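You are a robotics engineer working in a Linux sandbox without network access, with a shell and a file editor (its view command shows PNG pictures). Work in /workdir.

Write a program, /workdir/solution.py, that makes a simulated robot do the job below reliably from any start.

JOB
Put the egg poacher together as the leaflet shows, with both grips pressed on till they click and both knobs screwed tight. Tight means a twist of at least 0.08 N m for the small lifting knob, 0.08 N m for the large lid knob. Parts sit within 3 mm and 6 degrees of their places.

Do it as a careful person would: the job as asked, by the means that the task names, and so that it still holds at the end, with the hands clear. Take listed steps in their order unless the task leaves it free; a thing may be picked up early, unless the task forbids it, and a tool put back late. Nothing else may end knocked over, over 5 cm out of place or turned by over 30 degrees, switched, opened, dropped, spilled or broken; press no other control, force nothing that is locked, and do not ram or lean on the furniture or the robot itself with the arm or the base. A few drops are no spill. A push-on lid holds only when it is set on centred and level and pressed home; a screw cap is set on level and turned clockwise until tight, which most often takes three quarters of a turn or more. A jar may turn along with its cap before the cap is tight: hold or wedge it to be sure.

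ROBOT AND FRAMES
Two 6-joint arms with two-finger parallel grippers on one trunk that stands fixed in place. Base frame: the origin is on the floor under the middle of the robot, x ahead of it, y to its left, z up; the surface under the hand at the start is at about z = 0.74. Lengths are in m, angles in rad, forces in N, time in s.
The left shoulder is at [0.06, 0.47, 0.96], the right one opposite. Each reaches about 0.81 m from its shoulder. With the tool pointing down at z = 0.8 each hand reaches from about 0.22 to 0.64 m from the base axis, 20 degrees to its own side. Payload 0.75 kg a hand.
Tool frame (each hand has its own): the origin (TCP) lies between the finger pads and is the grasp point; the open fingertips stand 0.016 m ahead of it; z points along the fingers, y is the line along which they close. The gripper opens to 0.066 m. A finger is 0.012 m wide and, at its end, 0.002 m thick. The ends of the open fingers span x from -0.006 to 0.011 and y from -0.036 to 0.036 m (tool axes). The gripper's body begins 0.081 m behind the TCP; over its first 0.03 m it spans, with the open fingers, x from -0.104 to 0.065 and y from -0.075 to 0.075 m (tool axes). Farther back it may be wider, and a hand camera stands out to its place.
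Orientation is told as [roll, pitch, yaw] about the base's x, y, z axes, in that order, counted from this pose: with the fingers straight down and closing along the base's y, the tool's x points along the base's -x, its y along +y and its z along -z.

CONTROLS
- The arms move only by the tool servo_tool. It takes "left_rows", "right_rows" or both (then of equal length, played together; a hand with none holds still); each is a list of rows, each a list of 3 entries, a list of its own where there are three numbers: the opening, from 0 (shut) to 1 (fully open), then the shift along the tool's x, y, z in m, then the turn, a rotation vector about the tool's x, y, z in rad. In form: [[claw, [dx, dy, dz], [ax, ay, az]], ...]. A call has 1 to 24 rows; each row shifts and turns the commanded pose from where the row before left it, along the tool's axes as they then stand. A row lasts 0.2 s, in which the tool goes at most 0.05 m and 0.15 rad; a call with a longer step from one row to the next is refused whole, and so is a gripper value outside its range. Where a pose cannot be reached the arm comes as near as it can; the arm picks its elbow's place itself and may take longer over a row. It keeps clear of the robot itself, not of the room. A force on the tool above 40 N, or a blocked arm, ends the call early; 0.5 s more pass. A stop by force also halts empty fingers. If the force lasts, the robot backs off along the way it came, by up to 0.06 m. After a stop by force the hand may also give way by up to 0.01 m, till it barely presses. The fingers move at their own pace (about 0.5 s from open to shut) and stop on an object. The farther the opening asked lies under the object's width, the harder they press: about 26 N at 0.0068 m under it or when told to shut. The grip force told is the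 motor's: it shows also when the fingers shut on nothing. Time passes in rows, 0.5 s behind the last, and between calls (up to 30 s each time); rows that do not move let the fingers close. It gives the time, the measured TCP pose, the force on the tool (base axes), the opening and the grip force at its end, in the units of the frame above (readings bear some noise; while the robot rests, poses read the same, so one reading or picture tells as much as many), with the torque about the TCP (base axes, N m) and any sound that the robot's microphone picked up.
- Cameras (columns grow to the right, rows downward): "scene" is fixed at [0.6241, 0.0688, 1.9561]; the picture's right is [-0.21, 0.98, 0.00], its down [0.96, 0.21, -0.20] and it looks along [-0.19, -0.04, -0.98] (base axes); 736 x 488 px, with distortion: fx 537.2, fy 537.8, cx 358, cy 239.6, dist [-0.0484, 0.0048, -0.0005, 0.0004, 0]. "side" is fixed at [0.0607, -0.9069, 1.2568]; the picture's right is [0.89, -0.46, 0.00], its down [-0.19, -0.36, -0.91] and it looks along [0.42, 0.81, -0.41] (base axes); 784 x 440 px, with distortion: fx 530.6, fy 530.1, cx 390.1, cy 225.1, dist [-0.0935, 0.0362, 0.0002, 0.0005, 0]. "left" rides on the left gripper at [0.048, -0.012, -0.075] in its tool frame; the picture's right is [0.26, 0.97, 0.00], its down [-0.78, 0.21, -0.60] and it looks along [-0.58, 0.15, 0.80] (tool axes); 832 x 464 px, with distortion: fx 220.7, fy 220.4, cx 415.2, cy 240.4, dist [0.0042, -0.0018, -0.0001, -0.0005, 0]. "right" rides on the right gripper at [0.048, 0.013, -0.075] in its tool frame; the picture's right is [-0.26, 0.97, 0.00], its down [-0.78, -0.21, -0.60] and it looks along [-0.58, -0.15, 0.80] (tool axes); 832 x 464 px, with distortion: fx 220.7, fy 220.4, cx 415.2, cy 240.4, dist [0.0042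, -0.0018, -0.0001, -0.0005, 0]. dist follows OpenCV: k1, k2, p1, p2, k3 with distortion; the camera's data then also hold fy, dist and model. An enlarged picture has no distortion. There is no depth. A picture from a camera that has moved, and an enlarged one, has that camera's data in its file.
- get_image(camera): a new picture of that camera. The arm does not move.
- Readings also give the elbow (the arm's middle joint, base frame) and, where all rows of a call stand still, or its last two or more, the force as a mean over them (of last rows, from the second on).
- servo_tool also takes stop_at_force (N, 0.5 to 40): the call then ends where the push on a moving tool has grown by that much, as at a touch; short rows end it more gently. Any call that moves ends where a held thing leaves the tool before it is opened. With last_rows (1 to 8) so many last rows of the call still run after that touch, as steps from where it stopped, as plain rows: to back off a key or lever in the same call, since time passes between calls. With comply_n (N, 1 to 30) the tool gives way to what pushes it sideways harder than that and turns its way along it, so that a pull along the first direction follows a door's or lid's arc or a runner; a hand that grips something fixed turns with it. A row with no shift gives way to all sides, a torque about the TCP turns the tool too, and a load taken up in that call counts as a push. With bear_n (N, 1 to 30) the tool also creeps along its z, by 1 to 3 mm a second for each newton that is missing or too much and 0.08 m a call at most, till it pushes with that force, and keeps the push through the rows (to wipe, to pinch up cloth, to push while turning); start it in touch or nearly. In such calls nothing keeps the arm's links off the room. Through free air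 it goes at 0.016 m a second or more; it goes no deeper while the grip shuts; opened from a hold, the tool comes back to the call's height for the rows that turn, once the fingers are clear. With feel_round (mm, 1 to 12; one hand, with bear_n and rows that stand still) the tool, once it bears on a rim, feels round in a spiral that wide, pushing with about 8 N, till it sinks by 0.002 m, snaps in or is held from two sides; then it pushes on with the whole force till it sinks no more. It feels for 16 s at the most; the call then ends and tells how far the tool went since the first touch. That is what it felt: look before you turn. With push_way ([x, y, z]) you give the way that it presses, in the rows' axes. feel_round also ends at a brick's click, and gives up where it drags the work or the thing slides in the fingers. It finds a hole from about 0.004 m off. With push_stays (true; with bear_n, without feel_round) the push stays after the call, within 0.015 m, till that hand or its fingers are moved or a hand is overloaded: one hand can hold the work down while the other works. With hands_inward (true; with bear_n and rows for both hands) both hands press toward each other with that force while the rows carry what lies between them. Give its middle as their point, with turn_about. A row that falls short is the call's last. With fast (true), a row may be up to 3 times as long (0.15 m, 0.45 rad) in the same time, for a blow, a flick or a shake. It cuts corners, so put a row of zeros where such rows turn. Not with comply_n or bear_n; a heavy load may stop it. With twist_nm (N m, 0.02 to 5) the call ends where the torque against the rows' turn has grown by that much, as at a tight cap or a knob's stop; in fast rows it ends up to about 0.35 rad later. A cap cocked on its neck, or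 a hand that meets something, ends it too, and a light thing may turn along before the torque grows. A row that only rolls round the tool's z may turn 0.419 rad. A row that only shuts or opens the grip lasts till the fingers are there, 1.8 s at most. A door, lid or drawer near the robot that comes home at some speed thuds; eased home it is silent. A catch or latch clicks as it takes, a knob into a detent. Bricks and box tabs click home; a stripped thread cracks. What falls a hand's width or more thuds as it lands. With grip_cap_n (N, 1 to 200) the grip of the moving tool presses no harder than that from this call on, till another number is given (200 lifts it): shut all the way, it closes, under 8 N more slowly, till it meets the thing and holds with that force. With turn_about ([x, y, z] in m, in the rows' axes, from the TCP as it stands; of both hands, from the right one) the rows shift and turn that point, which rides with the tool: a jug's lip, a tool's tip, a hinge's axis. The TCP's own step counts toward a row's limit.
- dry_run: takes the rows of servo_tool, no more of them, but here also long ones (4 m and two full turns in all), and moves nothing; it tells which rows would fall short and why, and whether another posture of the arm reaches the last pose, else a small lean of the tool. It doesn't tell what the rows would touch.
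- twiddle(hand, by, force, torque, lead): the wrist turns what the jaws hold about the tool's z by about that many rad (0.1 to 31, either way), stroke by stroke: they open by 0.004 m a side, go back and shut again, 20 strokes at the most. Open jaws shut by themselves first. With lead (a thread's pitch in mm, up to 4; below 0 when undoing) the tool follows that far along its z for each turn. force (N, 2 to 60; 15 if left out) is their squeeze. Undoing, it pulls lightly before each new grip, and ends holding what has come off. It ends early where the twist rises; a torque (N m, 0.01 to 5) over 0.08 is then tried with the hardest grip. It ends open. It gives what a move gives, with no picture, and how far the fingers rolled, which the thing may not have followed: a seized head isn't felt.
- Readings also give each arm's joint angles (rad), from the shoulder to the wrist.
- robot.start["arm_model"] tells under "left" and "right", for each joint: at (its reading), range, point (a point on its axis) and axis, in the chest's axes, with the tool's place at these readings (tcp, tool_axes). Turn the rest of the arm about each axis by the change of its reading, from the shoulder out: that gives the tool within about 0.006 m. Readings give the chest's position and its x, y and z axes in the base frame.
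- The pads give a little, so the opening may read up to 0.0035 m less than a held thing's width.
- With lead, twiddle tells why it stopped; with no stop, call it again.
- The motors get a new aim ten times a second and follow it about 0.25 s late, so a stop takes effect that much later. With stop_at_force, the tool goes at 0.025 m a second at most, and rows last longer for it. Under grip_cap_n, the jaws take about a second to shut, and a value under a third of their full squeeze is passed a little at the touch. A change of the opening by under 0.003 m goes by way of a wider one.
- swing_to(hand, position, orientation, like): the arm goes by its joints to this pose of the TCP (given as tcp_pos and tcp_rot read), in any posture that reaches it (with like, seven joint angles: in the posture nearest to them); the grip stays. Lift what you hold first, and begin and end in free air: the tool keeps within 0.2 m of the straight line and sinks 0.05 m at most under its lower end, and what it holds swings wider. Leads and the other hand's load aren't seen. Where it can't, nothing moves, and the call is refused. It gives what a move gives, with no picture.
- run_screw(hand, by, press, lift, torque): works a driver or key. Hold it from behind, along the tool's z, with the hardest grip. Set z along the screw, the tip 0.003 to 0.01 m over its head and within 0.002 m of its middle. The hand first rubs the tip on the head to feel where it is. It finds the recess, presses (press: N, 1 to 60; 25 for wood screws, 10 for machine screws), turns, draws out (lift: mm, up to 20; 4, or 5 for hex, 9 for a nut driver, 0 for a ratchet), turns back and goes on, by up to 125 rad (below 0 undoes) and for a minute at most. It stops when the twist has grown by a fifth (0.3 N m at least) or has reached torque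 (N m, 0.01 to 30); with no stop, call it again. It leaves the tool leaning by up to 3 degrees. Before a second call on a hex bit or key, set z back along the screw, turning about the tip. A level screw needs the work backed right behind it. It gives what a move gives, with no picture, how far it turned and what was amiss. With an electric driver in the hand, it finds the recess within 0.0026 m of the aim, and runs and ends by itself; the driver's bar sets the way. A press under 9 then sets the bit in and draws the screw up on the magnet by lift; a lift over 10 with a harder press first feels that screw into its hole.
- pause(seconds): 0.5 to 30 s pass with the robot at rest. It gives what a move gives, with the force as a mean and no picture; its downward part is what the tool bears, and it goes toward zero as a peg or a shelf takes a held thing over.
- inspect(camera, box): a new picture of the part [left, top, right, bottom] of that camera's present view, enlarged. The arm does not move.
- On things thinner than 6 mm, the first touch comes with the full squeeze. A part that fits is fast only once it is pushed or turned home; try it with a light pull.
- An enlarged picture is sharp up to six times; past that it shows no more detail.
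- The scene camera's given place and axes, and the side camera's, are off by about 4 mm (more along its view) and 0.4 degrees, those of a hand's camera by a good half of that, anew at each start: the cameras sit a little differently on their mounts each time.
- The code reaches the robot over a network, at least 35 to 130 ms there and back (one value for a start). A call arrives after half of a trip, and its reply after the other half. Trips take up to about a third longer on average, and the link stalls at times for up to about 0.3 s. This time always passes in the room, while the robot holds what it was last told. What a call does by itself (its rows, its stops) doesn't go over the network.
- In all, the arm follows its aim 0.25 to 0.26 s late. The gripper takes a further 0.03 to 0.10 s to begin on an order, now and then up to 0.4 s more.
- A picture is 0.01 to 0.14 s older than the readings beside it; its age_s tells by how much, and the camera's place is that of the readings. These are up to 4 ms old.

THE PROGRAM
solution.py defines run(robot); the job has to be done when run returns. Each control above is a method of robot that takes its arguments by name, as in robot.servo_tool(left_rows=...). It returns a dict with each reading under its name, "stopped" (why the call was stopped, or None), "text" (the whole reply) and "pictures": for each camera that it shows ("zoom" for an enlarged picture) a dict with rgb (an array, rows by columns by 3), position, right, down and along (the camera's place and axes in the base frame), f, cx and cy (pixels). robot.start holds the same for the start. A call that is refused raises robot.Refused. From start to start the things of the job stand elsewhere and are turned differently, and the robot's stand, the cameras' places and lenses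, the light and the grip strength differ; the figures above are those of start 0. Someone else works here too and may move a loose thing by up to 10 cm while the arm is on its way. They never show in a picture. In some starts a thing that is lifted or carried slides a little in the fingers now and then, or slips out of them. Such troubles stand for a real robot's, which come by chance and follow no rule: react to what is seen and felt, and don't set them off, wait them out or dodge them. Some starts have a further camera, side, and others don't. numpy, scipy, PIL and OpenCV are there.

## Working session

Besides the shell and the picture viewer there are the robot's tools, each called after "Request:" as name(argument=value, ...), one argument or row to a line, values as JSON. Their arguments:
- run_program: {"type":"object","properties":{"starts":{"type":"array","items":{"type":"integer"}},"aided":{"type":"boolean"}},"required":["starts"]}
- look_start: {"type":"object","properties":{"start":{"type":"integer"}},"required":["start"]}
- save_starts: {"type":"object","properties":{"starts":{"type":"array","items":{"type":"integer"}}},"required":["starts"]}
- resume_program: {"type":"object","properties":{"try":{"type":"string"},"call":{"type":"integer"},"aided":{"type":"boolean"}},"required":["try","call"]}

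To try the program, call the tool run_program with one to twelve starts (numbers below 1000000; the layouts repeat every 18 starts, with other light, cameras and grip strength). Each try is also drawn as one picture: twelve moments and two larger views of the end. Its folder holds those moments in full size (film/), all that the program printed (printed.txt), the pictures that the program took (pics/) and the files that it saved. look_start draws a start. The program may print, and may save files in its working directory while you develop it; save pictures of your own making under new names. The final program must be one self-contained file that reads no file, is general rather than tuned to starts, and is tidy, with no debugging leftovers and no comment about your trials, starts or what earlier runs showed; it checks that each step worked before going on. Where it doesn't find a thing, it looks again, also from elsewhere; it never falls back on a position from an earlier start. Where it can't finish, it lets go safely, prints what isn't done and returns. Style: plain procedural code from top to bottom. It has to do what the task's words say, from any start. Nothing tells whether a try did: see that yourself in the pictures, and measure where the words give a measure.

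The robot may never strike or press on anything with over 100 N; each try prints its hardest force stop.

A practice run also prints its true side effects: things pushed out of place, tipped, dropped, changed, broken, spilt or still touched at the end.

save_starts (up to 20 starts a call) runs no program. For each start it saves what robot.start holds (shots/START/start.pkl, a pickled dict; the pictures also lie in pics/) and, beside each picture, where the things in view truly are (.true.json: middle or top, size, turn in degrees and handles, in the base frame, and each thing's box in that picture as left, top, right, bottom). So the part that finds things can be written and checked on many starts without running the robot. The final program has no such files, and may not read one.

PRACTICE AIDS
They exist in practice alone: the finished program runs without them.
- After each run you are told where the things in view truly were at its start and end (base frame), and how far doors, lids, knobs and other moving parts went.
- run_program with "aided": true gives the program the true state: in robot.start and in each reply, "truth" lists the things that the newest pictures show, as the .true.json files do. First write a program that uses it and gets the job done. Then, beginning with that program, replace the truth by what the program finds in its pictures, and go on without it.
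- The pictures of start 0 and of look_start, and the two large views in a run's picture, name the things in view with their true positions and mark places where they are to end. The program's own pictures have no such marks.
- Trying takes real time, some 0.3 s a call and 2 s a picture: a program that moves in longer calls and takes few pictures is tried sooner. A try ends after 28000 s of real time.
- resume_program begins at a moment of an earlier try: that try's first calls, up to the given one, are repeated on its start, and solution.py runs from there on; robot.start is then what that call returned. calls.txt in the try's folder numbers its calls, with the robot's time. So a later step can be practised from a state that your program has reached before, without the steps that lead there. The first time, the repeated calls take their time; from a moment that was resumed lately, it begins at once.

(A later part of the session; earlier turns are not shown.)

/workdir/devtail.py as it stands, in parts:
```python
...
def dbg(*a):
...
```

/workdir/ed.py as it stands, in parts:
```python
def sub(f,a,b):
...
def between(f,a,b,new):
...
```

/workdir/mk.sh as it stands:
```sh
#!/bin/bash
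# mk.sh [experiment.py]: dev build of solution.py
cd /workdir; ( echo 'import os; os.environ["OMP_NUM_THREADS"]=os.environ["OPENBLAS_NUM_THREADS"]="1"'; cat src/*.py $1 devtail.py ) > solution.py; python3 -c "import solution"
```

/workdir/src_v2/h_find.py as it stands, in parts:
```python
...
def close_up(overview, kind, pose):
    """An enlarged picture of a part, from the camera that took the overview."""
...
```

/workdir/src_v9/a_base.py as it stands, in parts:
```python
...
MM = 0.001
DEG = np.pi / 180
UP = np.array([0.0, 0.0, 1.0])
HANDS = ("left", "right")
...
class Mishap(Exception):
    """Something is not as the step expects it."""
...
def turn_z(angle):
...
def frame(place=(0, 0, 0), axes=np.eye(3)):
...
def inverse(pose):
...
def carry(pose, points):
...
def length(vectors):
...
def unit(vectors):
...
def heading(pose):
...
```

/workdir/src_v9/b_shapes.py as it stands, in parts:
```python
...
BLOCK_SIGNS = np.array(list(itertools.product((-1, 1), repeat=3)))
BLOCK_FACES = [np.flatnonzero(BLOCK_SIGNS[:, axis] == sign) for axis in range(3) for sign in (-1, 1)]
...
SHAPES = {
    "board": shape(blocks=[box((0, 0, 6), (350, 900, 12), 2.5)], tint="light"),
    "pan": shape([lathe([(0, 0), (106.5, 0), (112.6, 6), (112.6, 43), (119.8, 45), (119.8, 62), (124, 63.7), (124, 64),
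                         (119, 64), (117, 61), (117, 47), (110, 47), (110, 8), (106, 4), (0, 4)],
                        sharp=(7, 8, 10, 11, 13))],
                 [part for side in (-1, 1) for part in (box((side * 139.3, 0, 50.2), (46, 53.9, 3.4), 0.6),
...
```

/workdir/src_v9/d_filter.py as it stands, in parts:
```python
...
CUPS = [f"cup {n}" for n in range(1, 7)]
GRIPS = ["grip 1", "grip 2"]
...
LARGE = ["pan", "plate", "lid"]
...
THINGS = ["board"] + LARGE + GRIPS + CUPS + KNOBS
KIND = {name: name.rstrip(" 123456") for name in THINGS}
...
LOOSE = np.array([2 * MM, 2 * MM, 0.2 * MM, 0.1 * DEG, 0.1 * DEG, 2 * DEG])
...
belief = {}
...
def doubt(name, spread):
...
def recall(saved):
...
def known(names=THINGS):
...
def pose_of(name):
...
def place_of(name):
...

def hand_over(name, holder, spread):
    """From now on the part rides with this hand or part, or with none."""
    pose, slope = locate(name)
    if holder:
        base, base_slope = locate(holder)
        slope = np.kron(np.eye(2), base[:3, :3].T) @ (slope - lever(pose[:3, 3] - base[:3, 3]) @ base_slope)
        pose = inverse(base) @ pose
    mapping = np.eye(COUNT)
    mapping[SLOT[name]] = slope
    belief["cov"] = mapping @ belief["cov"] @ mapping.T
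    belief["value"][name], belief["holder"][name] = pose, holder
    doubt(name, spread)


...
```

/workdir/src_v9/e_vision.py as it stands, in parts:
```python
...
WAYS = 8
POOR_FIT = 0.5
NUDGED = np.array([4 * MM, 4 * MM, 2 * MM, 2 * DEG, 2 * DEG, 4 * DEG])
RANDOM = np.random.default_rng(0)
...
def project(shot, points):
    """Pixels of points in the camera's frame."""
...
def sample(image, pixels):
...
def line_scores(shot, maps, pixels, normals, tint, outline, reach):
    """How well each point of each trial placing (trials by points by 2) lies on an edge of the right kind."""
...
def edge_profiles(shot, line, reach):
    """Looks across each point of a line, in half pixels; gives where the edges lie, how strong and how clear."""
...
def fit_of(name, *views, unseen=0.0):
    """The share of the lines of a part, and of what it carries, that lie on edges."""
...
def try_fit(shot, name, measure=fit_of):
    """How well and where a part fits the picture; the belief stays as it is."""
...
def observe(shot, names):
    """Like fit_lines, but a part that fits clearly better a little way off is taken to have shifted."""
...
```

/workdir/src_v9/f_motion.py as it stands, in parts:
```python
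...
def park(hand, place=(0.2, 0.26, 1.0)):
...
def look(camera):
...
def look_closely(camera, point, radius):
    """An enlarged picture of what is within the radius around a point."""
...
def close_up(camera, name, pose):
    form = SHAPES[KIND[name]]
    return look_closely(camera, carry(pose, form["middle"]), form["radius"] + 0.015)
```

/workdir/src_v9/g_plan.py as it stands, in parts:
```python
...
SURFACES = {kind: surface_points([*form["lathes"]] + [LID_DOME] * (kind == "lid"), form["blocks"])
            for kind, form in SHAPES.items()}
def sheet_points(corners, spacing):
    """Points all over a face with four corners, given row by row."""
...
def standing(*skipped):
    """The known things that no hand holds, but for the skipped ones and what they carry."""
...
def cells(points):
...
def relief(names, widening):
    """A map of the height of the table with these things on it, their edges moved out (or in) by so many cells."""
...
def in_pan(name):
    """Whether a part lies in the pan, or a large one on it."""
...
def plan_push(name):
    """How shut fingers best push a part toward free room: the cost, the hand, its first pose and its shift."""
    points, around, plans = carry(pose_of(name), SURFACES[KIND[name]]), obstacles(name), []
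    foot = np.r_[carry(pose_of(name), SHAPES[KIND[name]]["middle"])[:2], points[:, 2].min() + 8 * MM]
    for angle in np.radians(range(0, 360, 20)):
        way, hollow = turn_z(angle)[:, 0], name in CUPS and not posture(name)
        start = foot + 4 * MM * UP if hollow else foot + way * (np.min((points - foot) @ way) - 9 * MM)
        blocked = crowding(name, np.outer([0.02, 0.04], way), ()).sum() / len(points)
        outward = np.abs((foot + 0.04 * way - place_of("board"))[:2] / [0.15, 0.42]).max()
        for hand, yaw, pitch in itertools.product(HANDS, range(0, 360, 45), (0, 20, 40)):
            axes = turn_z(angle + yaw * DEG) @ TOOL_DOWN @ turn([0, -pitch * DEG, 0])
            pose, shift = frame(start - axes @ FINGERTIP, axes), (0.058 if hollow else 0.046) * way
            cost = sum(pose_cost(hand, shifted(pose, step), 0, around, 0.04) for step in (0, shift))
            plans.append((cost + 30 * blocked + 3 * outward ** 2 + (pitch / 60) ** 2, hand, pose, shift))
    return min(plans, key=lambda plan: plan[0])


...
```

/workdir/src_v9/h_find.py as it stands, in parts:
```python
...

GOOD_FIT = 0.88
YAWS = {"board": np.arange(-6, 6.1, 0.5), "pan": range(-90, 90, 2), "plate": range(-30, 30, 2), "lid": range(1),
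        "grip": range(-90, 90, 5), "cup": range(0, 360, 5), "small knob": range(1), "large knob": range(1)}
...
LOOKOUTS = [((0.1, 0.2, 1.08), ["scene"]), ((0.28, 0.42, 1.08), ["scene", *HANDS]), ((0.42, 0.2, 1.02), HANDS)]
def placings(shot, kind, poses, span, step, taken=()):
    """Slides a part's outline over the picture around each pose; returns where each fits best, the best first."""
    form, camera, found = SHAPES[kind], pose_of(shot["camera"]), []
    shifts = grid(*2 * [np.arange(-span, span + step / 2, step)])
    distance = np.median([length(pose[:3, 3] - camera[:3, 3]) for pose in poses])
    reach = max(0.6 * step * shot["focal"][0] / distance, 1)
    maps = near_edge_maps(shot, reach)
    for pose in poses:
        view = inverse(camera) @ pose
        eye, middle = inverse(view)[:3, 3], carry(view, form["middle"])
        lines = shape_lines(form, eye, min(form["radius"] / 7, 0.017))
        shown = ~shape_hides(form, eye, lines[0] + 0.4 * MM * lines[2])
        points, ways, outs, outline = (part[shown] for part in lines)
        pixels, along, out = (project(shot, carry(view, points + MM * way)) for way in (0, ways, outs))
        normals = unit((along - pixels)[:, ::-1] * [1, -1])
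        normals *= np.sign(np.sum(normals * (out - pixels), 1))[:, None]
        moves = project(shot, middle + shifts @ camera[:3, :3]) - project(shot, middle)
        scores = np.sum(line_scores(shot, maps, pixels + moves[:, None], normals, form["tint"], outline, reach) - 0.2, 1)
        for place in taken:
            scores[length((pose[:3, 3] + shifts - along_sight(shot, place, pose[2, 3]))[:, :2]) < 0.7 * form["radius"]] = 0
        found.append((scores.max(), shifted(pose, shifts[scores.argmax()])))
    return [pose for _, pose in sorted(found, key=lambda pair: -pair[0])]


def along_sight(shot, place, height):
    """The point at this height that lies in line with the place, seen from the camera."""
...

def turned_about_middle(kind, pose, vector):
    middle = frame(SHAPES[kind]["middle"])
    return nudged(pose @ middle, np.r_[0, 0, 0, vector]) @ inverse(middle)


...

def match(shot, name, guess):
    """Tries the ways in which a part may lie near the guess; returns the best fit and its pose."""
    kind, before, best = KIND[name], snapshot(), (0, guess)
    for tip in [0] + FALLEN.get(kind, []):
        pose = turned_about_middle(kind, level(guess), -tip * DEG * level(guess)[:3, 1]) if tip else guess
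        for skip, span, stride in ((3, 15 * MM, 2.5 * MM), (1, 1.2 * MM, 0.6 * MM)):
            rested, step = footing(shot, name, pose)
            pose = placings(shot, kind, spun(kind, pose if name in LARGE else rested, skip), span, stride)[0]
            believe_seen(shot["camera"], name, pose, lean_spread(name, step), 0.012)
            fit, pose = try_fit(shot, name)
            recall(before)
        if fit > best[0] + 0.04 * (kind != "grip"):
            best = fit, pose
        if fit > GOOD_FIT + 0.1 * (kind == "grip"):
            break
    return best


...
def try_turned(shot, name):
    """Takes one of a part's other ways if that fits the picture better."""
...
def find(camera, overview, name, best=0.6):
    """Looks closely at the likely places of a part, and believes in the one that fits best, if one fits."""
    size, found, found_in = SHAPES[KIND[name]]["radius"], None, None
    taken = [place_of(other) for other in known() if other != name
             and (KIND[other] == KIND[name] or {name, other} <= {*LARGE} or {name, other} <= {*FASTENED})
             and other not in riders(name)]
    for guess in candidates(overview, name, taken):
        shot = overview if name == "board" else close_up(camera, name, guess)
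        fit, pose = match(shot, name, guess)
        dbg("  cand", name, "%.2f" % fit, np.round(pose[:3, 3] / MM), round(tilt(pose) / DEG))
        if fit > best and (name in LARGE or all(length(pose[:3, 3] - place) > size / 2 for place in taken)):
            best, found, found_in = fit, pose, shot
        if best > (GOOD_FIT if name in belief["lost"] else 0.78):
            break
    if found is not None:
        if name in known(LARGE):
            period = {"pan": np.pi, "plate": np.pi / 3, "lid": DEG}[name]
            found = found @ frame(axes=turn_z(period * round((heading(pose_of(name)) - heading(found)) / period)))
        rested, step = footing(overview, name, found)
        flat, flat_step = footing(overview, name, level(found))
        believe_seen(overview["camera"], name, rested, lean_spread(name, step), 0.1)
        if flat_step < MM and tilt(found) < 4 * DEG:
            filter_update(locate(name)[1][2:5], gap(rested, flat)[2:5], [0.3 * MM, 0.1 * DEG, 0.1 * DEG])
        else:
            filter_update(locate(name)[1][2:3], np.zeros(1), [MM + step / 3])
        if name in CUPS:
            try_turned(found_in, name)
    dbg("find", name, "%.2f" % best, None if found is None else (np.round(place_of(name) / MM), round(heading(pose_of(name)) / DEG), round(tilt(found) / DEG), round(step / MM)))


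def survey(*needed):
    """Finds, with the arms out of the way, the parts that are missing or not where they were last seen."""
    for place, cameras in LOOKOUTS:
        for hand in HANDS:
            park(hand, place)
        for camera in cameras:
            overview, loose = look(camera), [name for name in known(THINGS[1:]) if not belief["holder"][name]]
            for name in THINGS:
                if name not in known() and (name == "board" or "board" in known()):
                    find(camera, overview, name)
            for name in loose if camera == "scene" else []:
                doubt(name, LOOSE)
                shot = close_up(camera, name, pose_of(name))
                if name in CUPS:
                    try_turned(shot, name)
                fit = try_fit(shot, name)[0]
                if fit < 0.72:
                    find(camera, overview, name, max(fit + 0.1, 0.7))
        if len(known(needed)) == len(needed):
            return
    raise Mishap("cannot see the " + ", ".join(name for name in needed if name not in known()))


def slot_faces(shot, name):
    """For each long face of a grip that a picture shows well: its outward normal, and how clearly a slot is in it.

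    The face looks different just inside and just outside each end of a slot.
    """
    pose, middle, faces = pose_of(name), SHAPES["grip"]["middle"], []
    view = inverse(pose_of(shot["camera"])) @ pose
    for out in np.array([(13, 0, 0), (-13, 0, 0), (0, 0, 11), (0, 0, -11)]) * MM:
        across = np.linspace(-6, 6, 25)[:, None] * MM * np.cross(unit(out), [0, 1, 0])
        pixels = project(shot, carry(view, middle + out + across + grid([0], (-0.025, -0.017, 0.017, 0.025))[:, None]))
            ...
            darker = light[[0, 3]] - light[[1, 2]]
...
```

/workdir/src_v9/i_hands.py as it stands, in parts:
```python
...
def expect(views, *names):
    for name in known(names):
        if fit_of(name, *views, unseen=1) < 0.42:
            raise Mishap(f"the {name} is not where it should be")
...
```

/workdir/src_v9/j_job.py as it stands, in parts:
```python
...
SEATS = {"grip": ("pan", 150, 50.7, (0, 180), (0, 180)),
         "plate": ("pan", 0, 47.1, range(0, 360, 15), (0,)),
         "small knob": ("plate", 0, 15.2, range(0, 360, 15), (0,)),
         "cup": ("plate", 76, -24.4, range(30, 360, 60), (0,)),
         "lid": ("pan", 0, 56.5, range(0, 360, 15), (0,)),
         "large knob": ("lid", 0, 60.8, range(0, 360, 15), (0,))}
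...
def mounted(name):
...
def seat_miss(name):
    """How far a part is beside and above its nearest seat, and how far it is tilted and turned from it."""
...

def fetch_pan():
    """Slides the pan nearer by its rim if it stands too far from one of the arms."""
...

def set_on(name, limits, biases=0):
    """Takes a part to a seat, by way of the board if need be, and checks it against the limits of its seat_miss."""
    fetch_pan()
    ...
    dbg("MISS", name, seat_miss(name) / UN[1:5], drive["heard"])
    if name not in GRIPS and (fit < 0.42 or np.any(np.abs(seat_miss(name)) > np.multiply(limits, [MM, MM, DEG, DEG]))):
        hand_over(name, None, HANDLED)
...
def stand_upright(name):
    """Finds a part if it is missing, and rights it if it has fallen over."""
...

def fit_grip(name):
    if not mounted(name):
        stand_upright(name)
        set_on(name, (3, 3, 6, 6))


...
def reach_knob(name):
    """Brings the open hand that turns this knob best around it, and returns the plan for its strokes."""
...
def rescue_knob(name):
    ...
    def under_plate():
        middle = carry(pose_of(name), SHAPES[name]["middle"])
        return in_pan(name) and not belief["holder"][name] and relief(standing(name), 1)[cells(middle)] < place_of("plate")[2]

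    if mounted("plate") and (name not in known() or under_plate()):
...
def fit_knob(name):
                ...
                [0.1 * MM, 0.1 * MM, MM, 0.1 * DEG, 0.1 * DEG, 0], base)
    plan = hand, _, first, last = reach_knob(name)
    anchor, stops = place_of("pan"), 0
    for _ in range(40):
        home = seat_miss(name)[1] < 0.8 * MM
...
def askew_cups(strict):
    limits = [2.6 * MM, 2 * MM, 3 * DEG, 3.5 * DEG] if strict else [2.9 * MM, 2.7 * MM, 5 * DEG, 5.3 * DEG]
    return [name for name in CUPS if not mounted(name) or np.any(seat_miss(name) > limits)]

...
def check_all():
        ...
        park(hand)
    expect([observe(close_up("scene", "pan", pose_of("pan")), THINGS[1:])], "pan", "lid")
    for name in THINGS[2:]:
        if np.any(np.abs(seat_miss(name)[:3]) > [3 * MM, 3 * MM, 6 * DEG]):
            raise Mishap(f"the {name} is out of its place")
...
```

```bash
cd /workdir && cat ed.py && python3 - <<'E'
from ed import *
sub('d', '''def hand_over(''', '''def middle_of(name, pose=None):
    return carry(pose_of(name) if pose is None else pose, SHAPES[KIND[name]]["middle"])


def hand_over(''')
sub('h', '''        for place in taken:
            scores[length((pose[:3, 3] + shifts - along_sight(shot, place, pose[2, 3]))[:, :2]) < 0.7 * form["radius"]] = 0
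''', '''        scores[in_line(shot, carry(pose, form["middle"]) + shifts, taken, 0.7 * form["radius"])] = 0
''')
sub('h', '''def turned_about_middle(''', '''def in_line(shot, points, places, within):
    """Which points the camera sees within this distance of one of the places."""
    eye = place_of(shot["camera"])
    misses = length(np.cross((points - eye)[..., None, :], unit(np.reshape(places, (-1, 3)) - eye)))
    return np.any(misses < within, -1)


def turned_about_middle(''')
sub('h', '''def match(shot, name, guess):''', '''def colour_fit(shot, name, pose):
    """1 if the picture has the part's colour where it would lie, and down to 0.4 if it has not."""
    tint, middle = SHAPES[KIND[name]]["tint"], middle_of(name, pose)
    points = carry(inverse(pose_of(shot["camera"])), middle + 0.7 * (carry(pose, SURFACES[KIND[name]]) - middle))
    return min(0.4 + 1.2 * np.mean(sample(shot["tints"][tint], project(shot, points)[None]) > 0.3), 1) if tint else 1


def match(shot, name, guess):''')
sub('h', '''            recall(before)
        if fit > best[0] + 0.04''', '''            recall(before)
        fit *= colour_fit(shot, name, pose)
        if fit > best[0] + 0.04''')
sub('h', '''    taken = [place_of(other) for other in known() if other != name''', '''    taken = [middle_of(other) for other in known() if other != name''')
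sub('h', '''(name in LARGE or all(length(pose[:3, 3] - place) > size / 2 for place in taken)):''', '''(name in LARGE or not in_line(shot, middle_of(name, pose), taken, size / 2)):''')
between('h', 'def survey(', 'def slot_faces(', '''def confirm(overview, name):
    """Looks closely at a loose part, and seeks it anew if it does not fit where it was last seen."""
    doubt(name, LOOSE)
    shot = close_up("scene", name, pose_of(name))
    if name in CUPS:
        try_turned(shot, name)
    fit, pose = try_fit(shot, name)
    fit *= colour_fit(shot, name, pose)
    if fit < 0.72:
        find("scene", overview, name, max(fit + 0.1, 0.7 if name in LARGE else 0.6))


def survey(*needed):
    """Finds, with the arms out of the way, the parts that are missing or not where they were last seen."""
    for place, cameras in LOOKOUTS:
        for hand in HANDS:
            park(hand, place)
        for camera in cameras:
            overview = look(camera)
            for name in sorted(THINGS, key=lambda name: (name not in THINGS[:4], name in known())):
                if name not in known():
                    if name == "board" or "board" in known():
                        find(camera, overview, name)
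                elif camera == "scene" and name != "board" and not belief["holder"][name]:
                    confirm(overview, name)
        if len(known(needed)) == len(needed):
            return
    raise Mishap("cannot see the " + ", ".join(name for name in needed if name not in known()))


''')
sub('f', '''    form = SHAPES[KIND[name]]
    return look_closely(camera, carry(pose, form["middle"]), form["radius"] + 0.015)''', '''    return look_closely(camera, middle_of(name, pose), SHAPES[KIND[name]]["radius"] + 0.015)''')
sub('g', '''np.r_[carry(pose_of(name), SHAPES[KIND[name]]["middle"])[:2], ''', '''np.r_[middle_of(name)[:2], ''')
sub('j', '''        middle = carry(pose_of(name), SHAPES[name]["middle"])
        return in_pan(name) and not belief["holder"][name] and relief(standing(name), 1)[cells(middle)] < place_of("plate")[2]
''', '''        floor = relief(standing(name), 1)[cells(middle_of(name))]
        return in_pan(name) and not belief["holder"][name] and floor < place_of("plate")[2]
''')
E
grep -n "def survey" -B3 -A3 src/h_find.py | head -20;  grep -n "def slot_faces" -B4 src/h_find.py; K='cup|grip|knob' ./d.sh 031:151263 | grep -n -B6 -A22 MISHAP | cut -c1-170 | head -70
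```

```text
def sub(f,a,b):
    import glob
    f=(glob.glob('/workdir/src/'+f+'*')+['/workdir/'+f])[0]
    s=open(f).read(); assert s.count(a)==1,(f,a,s.count(a)); open(f,'w').write(s.replace(a,b))
def between(f,a,b,new):
    import glob
    f=(glob.glob('/workdir/src/'+f+'*')+['/workdir/'+f])[0]; s=open(f).read(); i=s.index(a); j=s.index(b,i) if b else len(s); open(f,'w').write(s[:i]+new+s[j:])
213-        find("scene", overview, name, max(fit + 0.1, 0.7 if name in LARGE else 0.6))
214-
215-
216:def survey(*needed):
217-    """Finds, with the arms out of the way, the parts that are missing or not where they were last seen."""
218-    for place, cameras in LOOKOUTS:
219-        for hand in HANDS:
230-            return
231-    raise Mishap("cannot see the " + ", ".join(name for name in needed if name not in known()))
232-
233-
234:def slot_faces(shot, name):
156-[187 244s] MISS plate [0.88 0.1 0.08 0.51]
157-[187 244s] STEP fit_knob sk
158-[187 244s] PLAN sk left cost 0.5 pitch 25
159-[189 252s] obs left cup4 0.75/8; cup5 1.00/2; cup6 0.90/5
160-[190 252s] obs leftZ
161-[192 254s] obs left cup4 0.58/8; cup5 1.00/2; cup6 0.76/5
162:[192 254s] MISHAP the sk is not where it was
163-[203 262s] other cup5 0.90 0.30 [0 0 20] 0
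164-[203 262s] other cup5 0.90 0.06 [0 0 -155] 0
165-[203 262s] other cup5 0.90 0.06 [0 0 60] 0
166-[203 262s] other cup5 0.90 0.34 [0 0 -125] 0
167-[203 262s] other cup5 0.90 0.11 [0 0 150] 0
168-[206 262s] cand sk 0.99 [363 55 753] 1
169-[206 262s] find sk 0.99 (array([363., 55., 752]), 0, 1, 0)
170-[207 262s] PLAN sk left cost 0.6 pitch 25
171-[210 273s] obs left cup2 0.92/4; cup4 0.76/1 d[0.7 1.5 0 0 0 -0.2]; cup5 0.93/6; cup6 0.84/6 d[0.4 0.2 0 0 0 0.9]
172-[211 273s] obs leftZ
173-[213 276s] obs left cup2 0.90/2; cup5 0.94/8; cup6 0.89/5
174-[214 276s] obs leftZ
175-[221 285s] lift [0 0 20]
176-[223 286s] obs left cup2 0.83/2; cup5 0.95/8; cup6 0.94/6
177-[223 286s] inhand [1.09 -0.11 1.2 0.35 0.86 -0.37] 0.0245
178-[225 291s] obs sceneZ grip1 0.99/10; cup5 1.00/1
179-[226 291s] obs left grip1 1.00/1; grip2 1.00/1
180-[228 292s] obs sceneZ grip1 0.99/10; cup5 1.00/1
181-[229 292s] obs left grip2 1.00/1
182-[230 292s] obs leftZ
183-[234 298s] lined d [-0.7 0.2 10.7 -0.3 -0.1 -0.2] F [3.0, -3.4, -2.1] [-0.02, -0.06, 0.05] w 0.0245
184-[235 299s] enter d [0.3 0.2 8.4 -0.1 -0.3 -0.3] F [-2.0, 1.9, 1.6] [0.07, 0.09, 0.03] w 0.0245
--
449-[569 804s] obs right grip1 0.94/4
450-[571 807s] lift [0 0 20]
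451-[573 809s] obs sceneZ
452-[574 809s] obs right grip1 0.98/6
453-[574 809s] inhand [-1.29 -0.25 0.66 0.24 -0.63 0.15] 0.0217
454-[575 809s] >> servo_tool stopped in row 20 (right hand): the held thing left the tool; the commanded pose is now the measured one []
455:[575 814s] MISHAP stopped in row 20 (right hand): the held thing left the tool; the commanded pose is now the measured one
456-[580 821s] cand lid 0.94 [517 -138 790] 20
457-[580 821s] find lid 0.94 (array([517., -138., 790]), 1, 20, 1)
458-[582 821s] REST lid right cost 0.0 [356.52 -362.53 752] 20 0
459-[585 830s] obs sceneZ grip1 0.97/9; cup1 0.99/8; cup2 1.00/3; cup3 0.99/8; cup4 0.90/6; cup6 0.85/6
460-[586 830s] obs right grip1 0.85/6; cup2 0.81/6; cup3 0.83/3; cup4 0.83/7; cup6 0.91/3
461-[588 832s] obs sceneZ grip1 0.95/7; cup1 0.99/8; cup2 1.00/3; cup3 0.97/8; cup4 0.91/6; cup5 1.00/1; cup6 0.85/6
462-[589 832s] obs right grip1 0.97/8; cup1 0.92/0; cup2 0.78/4; cup3 0.78/1; cup4 0.82/6; cup5 0.91/4; cup6 0.95/3
463-[593 838s] lift [0 0 20]
464-[595 839s] obs sceneZ grip1 0.98/4; cup1 0.99/7; cup2 1.00/2; cup3 0.98/8; cup4 0.92/6; cup5 1.00/1; cup6 0.88/6
465-[596 839s] obs right grip1 0.95/7; cup1 0.95/0; cup2 0.85/2; cup4 0.87/4; cup5 0.89/5; cup6 0.94/5
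466-[596 839s] inhand [-0.49 0.33 -0.35 -0.31 -0.72 0.32] 0.0215
467-[598 844s] obs sceneZ grip1 1.00/1
468-[599 844s] obs right grip1 1.00/7
469-[601 846s] obs sceneZ grip1 1.00/1
470-[602 846s] obs right grip1 0.91/7
471-[603 848s] lined d [0.1 -0.7 10.2 0.1 0.3 -0.4] F [0.2, 1.6, -2.4] [-0.03, 0.1, 0.01] w 0.0215
472-[604 849s] enter d [0.1 -0.4 6.3 0 0.1 0] F [1.3, -0.2, -1.5] [-0.05, 0.06, -0.04] w 0.0215
473-[605 851s] push0 d [0.4 0.5 -0.6 0 0.2 0.1] F [-1.3, -1.5, -1.8] [-0.07, -0.01, -0.07] w 0.0215
474-[611 859s] cand lid 0.98 [357 -363 749] 5
475-[611 859s] find lid 0.98 (array([357., -362., 751]), 0, 5, 12)
476-[614 859s] obs sceneZ grip2 0.89/1; cup1 0.99/8; cup2 0.96/0; cup4 1.00/3; cup5 0.96/8; cup6 1.00/8
477-[615 859s] obs sceneZ grip2 0.99/10; cup1 1.00/0; cup2 0.97/8; cup3 0.99/8; cup4 1.00/4; cup5 0.96/6; cup6 1.00/1
```

```bash
cd /workdir && python3 - <<'E'
from ed import *
sub('h','max(fit + 0.1, 0.7 if name in LARGE else 0.6)','max(fit + 0.1, 0.7)')
import glob,re
out=[]
for f in sorted(glob.glob('runs/0[23][0-9]_*/dbg.txt')):
    step='';seq=[]
    for l in open(f):
        if 'STEP' in l:
            if seq: out.append(' '.join(seq))
            step=l;seq=[]
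        if 'fit_grip' in step:
            m=re.search(r'(push\d+|enter|seated) d \[([^\]]*)\] F \[([^\]]*)\]',l)
            if m: seq.append('%s:%.1f/%.0f'%(m[1].replace('push','p').replace('enter','e'),float(m[2].split()[2]),float(m[3].split(',')[2])))
            if 'snap' in l and '>>' in l: seq.append('*')
import collections
print(len(out), collections.Counter(re.sub(r':[-\d./]+','',o) for o in out))
print('\n'.join(o for o in out if 'p13' in o or 'seated' in o))
print([o for o in out if 'p9' in o][:25])
E
```

```text
131 Counter({'e * p5': 46, 'e e * p5': 24, 'e e e e * p5': 12, 'e e e e e * p5': 9, 'e e e e e e e * p5': 6, 'e e e * p5': 6, 'e p0 e * p5': 4, 'e e e e e e * p5': 3, 'e e e e e e e e * p5': 3, 'e p0 e e * p5': 3, 'e p0 e e e e e e * p5': 2, 'e e e e e e e e e * p5': 2, 'e p0 e e e e e e e e e e e p5 * p9': 1, 'e e e e e e e e e e e * p5': 1, 'e p0 e e e e e e e e * p5': 1, 'e p0 e p0 e p0 e e e e e e * p5': 1, 'e p0 e e e e e * p5': 1, 'e p0 e e e * p5': 1, 'e e e e e e e e e e e e e e * p5': 1, 'e e e e e e e e e e e e e e e * p5': 1, 'e p0 e e e e e e e e e e e e * p5': 1, 'e e e e e e e e e e e e e e e e e e e * p5': 1, 'e e e e e e e p5 * p9': 1})

['e:6.6/2 p0:0.1/2 e:13.1/6 e:12.9/8 e:12.0/1 e:12.0/4 e:11.9/5 e:14.6/1 e:13.4/3 e:12.9/8 e:12.6/4 e:12.3/4 e:10.9/8 p5:1.1/7 * p9:0.1/10', 'e:12.4/2 e:12.2/4 e:12.0/5 e:13.7/1 e:13.1/2 e:12.8/9 e:8.5/0 p5:1.6/9 * p9:0.3/14']
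```

```bash
cd /workdir && python3 - <<'E'
from ed import *
sub('j','''    if not mounted(name):
        stand_upright(name)
        set_on(name, (3, 3, 6, 6))
''','''    """Presses a grip on, unless it is seen to sit fast on the pan already."""
    if not mounted(name):
        stand_upright(name)
        if sits_within(name, (3, 3, 6, 6)):
            hand_over(name, "pan", np.zeros(6))
        else:
            set_on(name)
''')
sub('j','''def fetch_pan():''','''def sits_within(name, limits):
    """Whether each number of a part's seat_miss is within its limit (mm, mm, degrees, degrees)."""
    return np.all(np.abs(seat_miss(name)) <= np.multiply(limits, [MM, MM, DEG, DEG]))


def fetch_pan():''')
sub('j','def set_on(name, limits, biases=0):','def set_on(name, limits=None, biases=0):')
sub('j','''"""Takes a part to a seat, by way of the board if need be, and checks it against the limits of its seat_miss."""''','''"""Takes a part to a seat, by way of the board if need be, and checks that it sits within the limits."""''')
sub('j','''    if name not in GRIPS and (fit < 0.42 or np.any(np.abs(seat_miss(name)) > np.multiply(limits, [MM, MM, DEG, DEG]))):''','''    if limits and (fit < MISFIT or not sits_within(name, limits)):''')
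sub('i','''unseen=1) < 0.42:''','''unseen=1) < MISFIT:''')
sub('e','''POOR_FIT = 0.5
''','''MISFIT, POOR_FIT, GOOD_FIT = 0.42, 0.5, 0.88
''')
sub('h','''GOOD_FIT = 0.88
''','')
sub('j','''    limits = [2.6 * MM, 2 * MM, 3 * DEG, 3.5 * DEG] if strict else [2.9 * MM, 2.7 * MM, 5 * DEG, 5.3 * DEG]
    return [name for name in CUPS if not mounted(name) or np.any(seat_miss(name) > limits)]''','''    limits = (2.6, 2, 3, 3.5) if strict else (2.9, 2.7, 5, 5.3)
    return [name for name in CUPS if not (mounted(name) and sits_within(name, limits))]''')
sub('j','''THINGS[1:])], "pan", "lid")''','''THINGS[1:])], "pan", "lid", *GRIPS)''')
sub('j','''        if np.any(np.abs(seat_miss(name)[:3]) > [3 * MM, 3 * MM, 6 * DEG]):''','''        if not sits_within(name, (3, 3, 6, 180)):''')
E
cat > mkfinal.py <<'E'
import glob,re
s=''.join(open(f).read() for f in sorted(glob.glob('/workdir/src/*.py')))
s=''.join(l for l in s.splitlines(True) if not re.match(r'\s*(dbg|rep)\(',l)).rstrip()+'\n'
open('/workdir/final.py','w').write(s)
import ast,collections
t=ast.parse(s)
used=collections.Counter(n.id for n in ast.walk(t) if isinstance(n,ast.Name) and isinstance(n.ctx,ast.Load))
for n in t.body:
    names=[n.name] if isinstance(n,ast.FunctionDef) else [x.id for x in ast.walk(n) if isinstance(x,ast.Name) and isinstance(x.ctx,ast.Store)] if isinstance(n,ast.Assign) else [a.name for a in n.names] if isinstance(n,(ast.Import,ast.ImportFrom)) else []
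    for x in names:
        if not used[x]: print('unused',x)
    if isinstance(n,ast.FunctionDef):
        st={x.id for x in ast.walk(n) if isinstance(x,ast.Name) and isinstance(x.ctx,ast.Store)}|{a.arg for a in ast.walk(n) if isinstance(a,ast.arg)}
        ld={x.id for x in ast.walk(n) if isinstance(x,ast.Name) and isinstance(x.ctx,ast.Load)}
        if st-ld-{'_'}: print('unused in',n.name,st-ld-{'_'})
for i,l in enumerate(s.splitlines(),1):
    if len(l)>120: print(i,l)
print(len(s.splitlines()),'lines')
E
python3 mkfinal.py
```

```text
unused numpy
unused in fit_knob {'first', 'last'}
unused run
699         glow = np.pad(red * colours[..., 0], ((0, 0), (0, 3)), "edge")[:, 7:] / (np.percentile(red * colours[..., 0], 95) + 1)
741     places, _, clear = (np.concatenate(part) for part in zip(*(edge_profiles(shot, line, 18) for line in lines.values())))
917     return np.array([0, -1.7, 0.9, 0, -0.5, 0]) * load * DEG, np.array([0.2, 0.1 + 0.72 * load, 0.28, 0.06, 0.04, 0.1]) * DEG
1094         points += [sheet_points((part["corners"] + part["rounding"] * BLOCK_SIGNS)[face], spacing) for face in BLOCK_FACES]
1385         scores = np.sum(line_scores(shot, maps, pixels + moves[:, None], normals, form["tint"], outline, reach) - 0.2, 1)
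1639         if shown and not belief["holder"][name] and name not in belief["missed"] and fit_of(name, *views, unseen=1) < 0.3:
2064     start, seat = (first + last + angle) / 2, frame(SEATS[name][2] * MM * UP, turn_z(heading(belief["value"][name]) - angle))
2224 lines
```

```bash
cd /workdir && python3 - <<'E'
from ed import *
sub('e','''        glow = np.pad(red * colours[..., 0], ((0, 0), (0, 3)), "edge")[:, 7:] / (np.percentile(red * colours[..., 0], 95) + 1)
        trust = 1 - 0.85 * np.clip((glow - 0.3) / 0.15, 0, 1)
''','''        glow = red * colours[..., 0]
        beyond = np.pad(glow, ((0, 0), (0, 3)), "edge")[:, 7:] / (np.percentile(glow, 95) + 1)
        trust = 1 - 0.85 * np.clip((beyond - 0.3) / 0.15, 0, 1)
''')
sub('e','''    places, _, clear = (np.concatenate(part) for part in zip(*(edge_profiles(shot, line, 18) for line in lines.values())))
''','''    places, _, clear = map(np.concatenate, zip(*(edge_profiles(shot, line, 18) for line in lines.values())))
''')
sub('f','''    return np.array([0, -1.7, 0.9, 0, -0.5, 0]) * load * DEG, np.array([0.2, 0.1 + 0.72 * load, 0.28, 0.06, 0.04, 0.1]) * DEG
''','''    return np.radians([0, -1.7, 0.9, 0, -0.5, 0]) * load, np.radians([0.2, 0.1 + 0.72 * load, 0.28, 0.06, 0.04, 0.1])
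''')
sub('g','''        points += [sheet_points((part["corners"] + part["rounding"] * BLOCK_SIGNS)[face], spacing) for face in BLOCK_FACES]
''','''        corners = part["corners"] + part["rounding"] * BLOCK_SIGNS
        points += [sheet_points(corners[face], spacing) for face in BLOCK_FACES]
''')
sub('h','''        scores = np.sum(line_scores(shot, maps, pixels + moves[:, None], normals, form["tint"], outline, reach) - 0.2, 1)
''','''        scores = (line_scores(shot, maps, pixels + moves[:, None], normals, form["tint"], outline, reach) - 0.2).sum(1)
''')
sub('i','''        if shown and not belief["holder"][name] and name not in belief["missed"] and fit_of(name, *views, unseen=1) < 0.3:
''','''        absent = shown and fit_of(name, *views, unseen=1) < 0.3
        if absent and not belief["holder"][name] and name not in belief["missed"]:
''')
sub('j','''    start, seat = (first + last + angle) / 2, frame(SEATS[name][2] * MM * UP, turn_z(heading(belief["value"][name]) - angle))
''','''    start = (first + last + angle) / 2
    seat = frame(SEATS[name][2] * MM * UP, turn_z(heading(belief["value"][name]) - angle))
''')
sub('j','''    plan = hand, _, first, last = reach_knob(name)
    anchor, stops = place_of("pan"), 0
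''','''    plan = reach_knob(name)
    hand, anchor, stops = plan[0], place_of("pan"), 0
''')
E
python3 mkfinal.py; for f in runs/0{20,21,23,30,31}_*/dbg.txt; do grep -A12 "STEP check_all" $f | grep "obs sceneZ" | tail -1 | grep -oE "(grip .|large knob|lid|pan) [01]\.[0-9]+"; done | sed 's/grip ./grip/; s/large //' | sort | awk '{if(c[$1]++<4) print}' | tr '\n' ';'; ./mk.sh
```

```text
unused numpy
unused run
2228 lines
grip 0.75;grip 0.80;grip 0.80;grip 0.82;knob 0.92;knob 0.92;knob 0.92;knob 0.93;lid 0.74;lid 0.76;lid 0.77;lid 0.78;pan 0.66;pan 0.70;pan 0.71;pan 0.71;
```

```bash
cd /workdir && python3 - <<'E'
from ed import *
sub('j','''    expect([observe(close_up("scene", "pan", pose_of("pan")), THINGS[1:])], "pan", "lid", *GRIPS)''','''    expect([observe(close_up("scene", "pan", pose_of("pan")), THINGS[1:])], "pan", *GRIPS, "lid", "large knob")''')
E
python3 mkfinal.py; ./mk.sh; python3 replay.py 031:730742 20; grep -E "grip" /tmp/rp/031_start730742/dbg.txt; df -h /workdir | tail -1
```

```text
unused numpy
unused run
2228 lines
[7 6s]   cand grip 1 0.98 [ 366. -477.  750.] 0
[7 6s] find grip 1 0.98 (array([ 367., -477.,  739.]), -95, 0, 0)
[8 6s]   cand grip 2 0.67 [442. 432. 766.] 0
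[9 6s]   cand grip 2 0.54 [327.  67. 748.] 11
[10 6s]   cand grip 2 0.37 [329.  19. 739.] 1
[11 6s]   cand grip 2 0.62 [ 347. -461.  775.] 103
[12 6s]   cand grip 2 0.32 [327. 330. 733.] 2
[12 6s] find grip 2 0.67 (array([445., 442., 751.]), 22, 0, 0)
/dev/vda        252G   50G   32G  62% /
```

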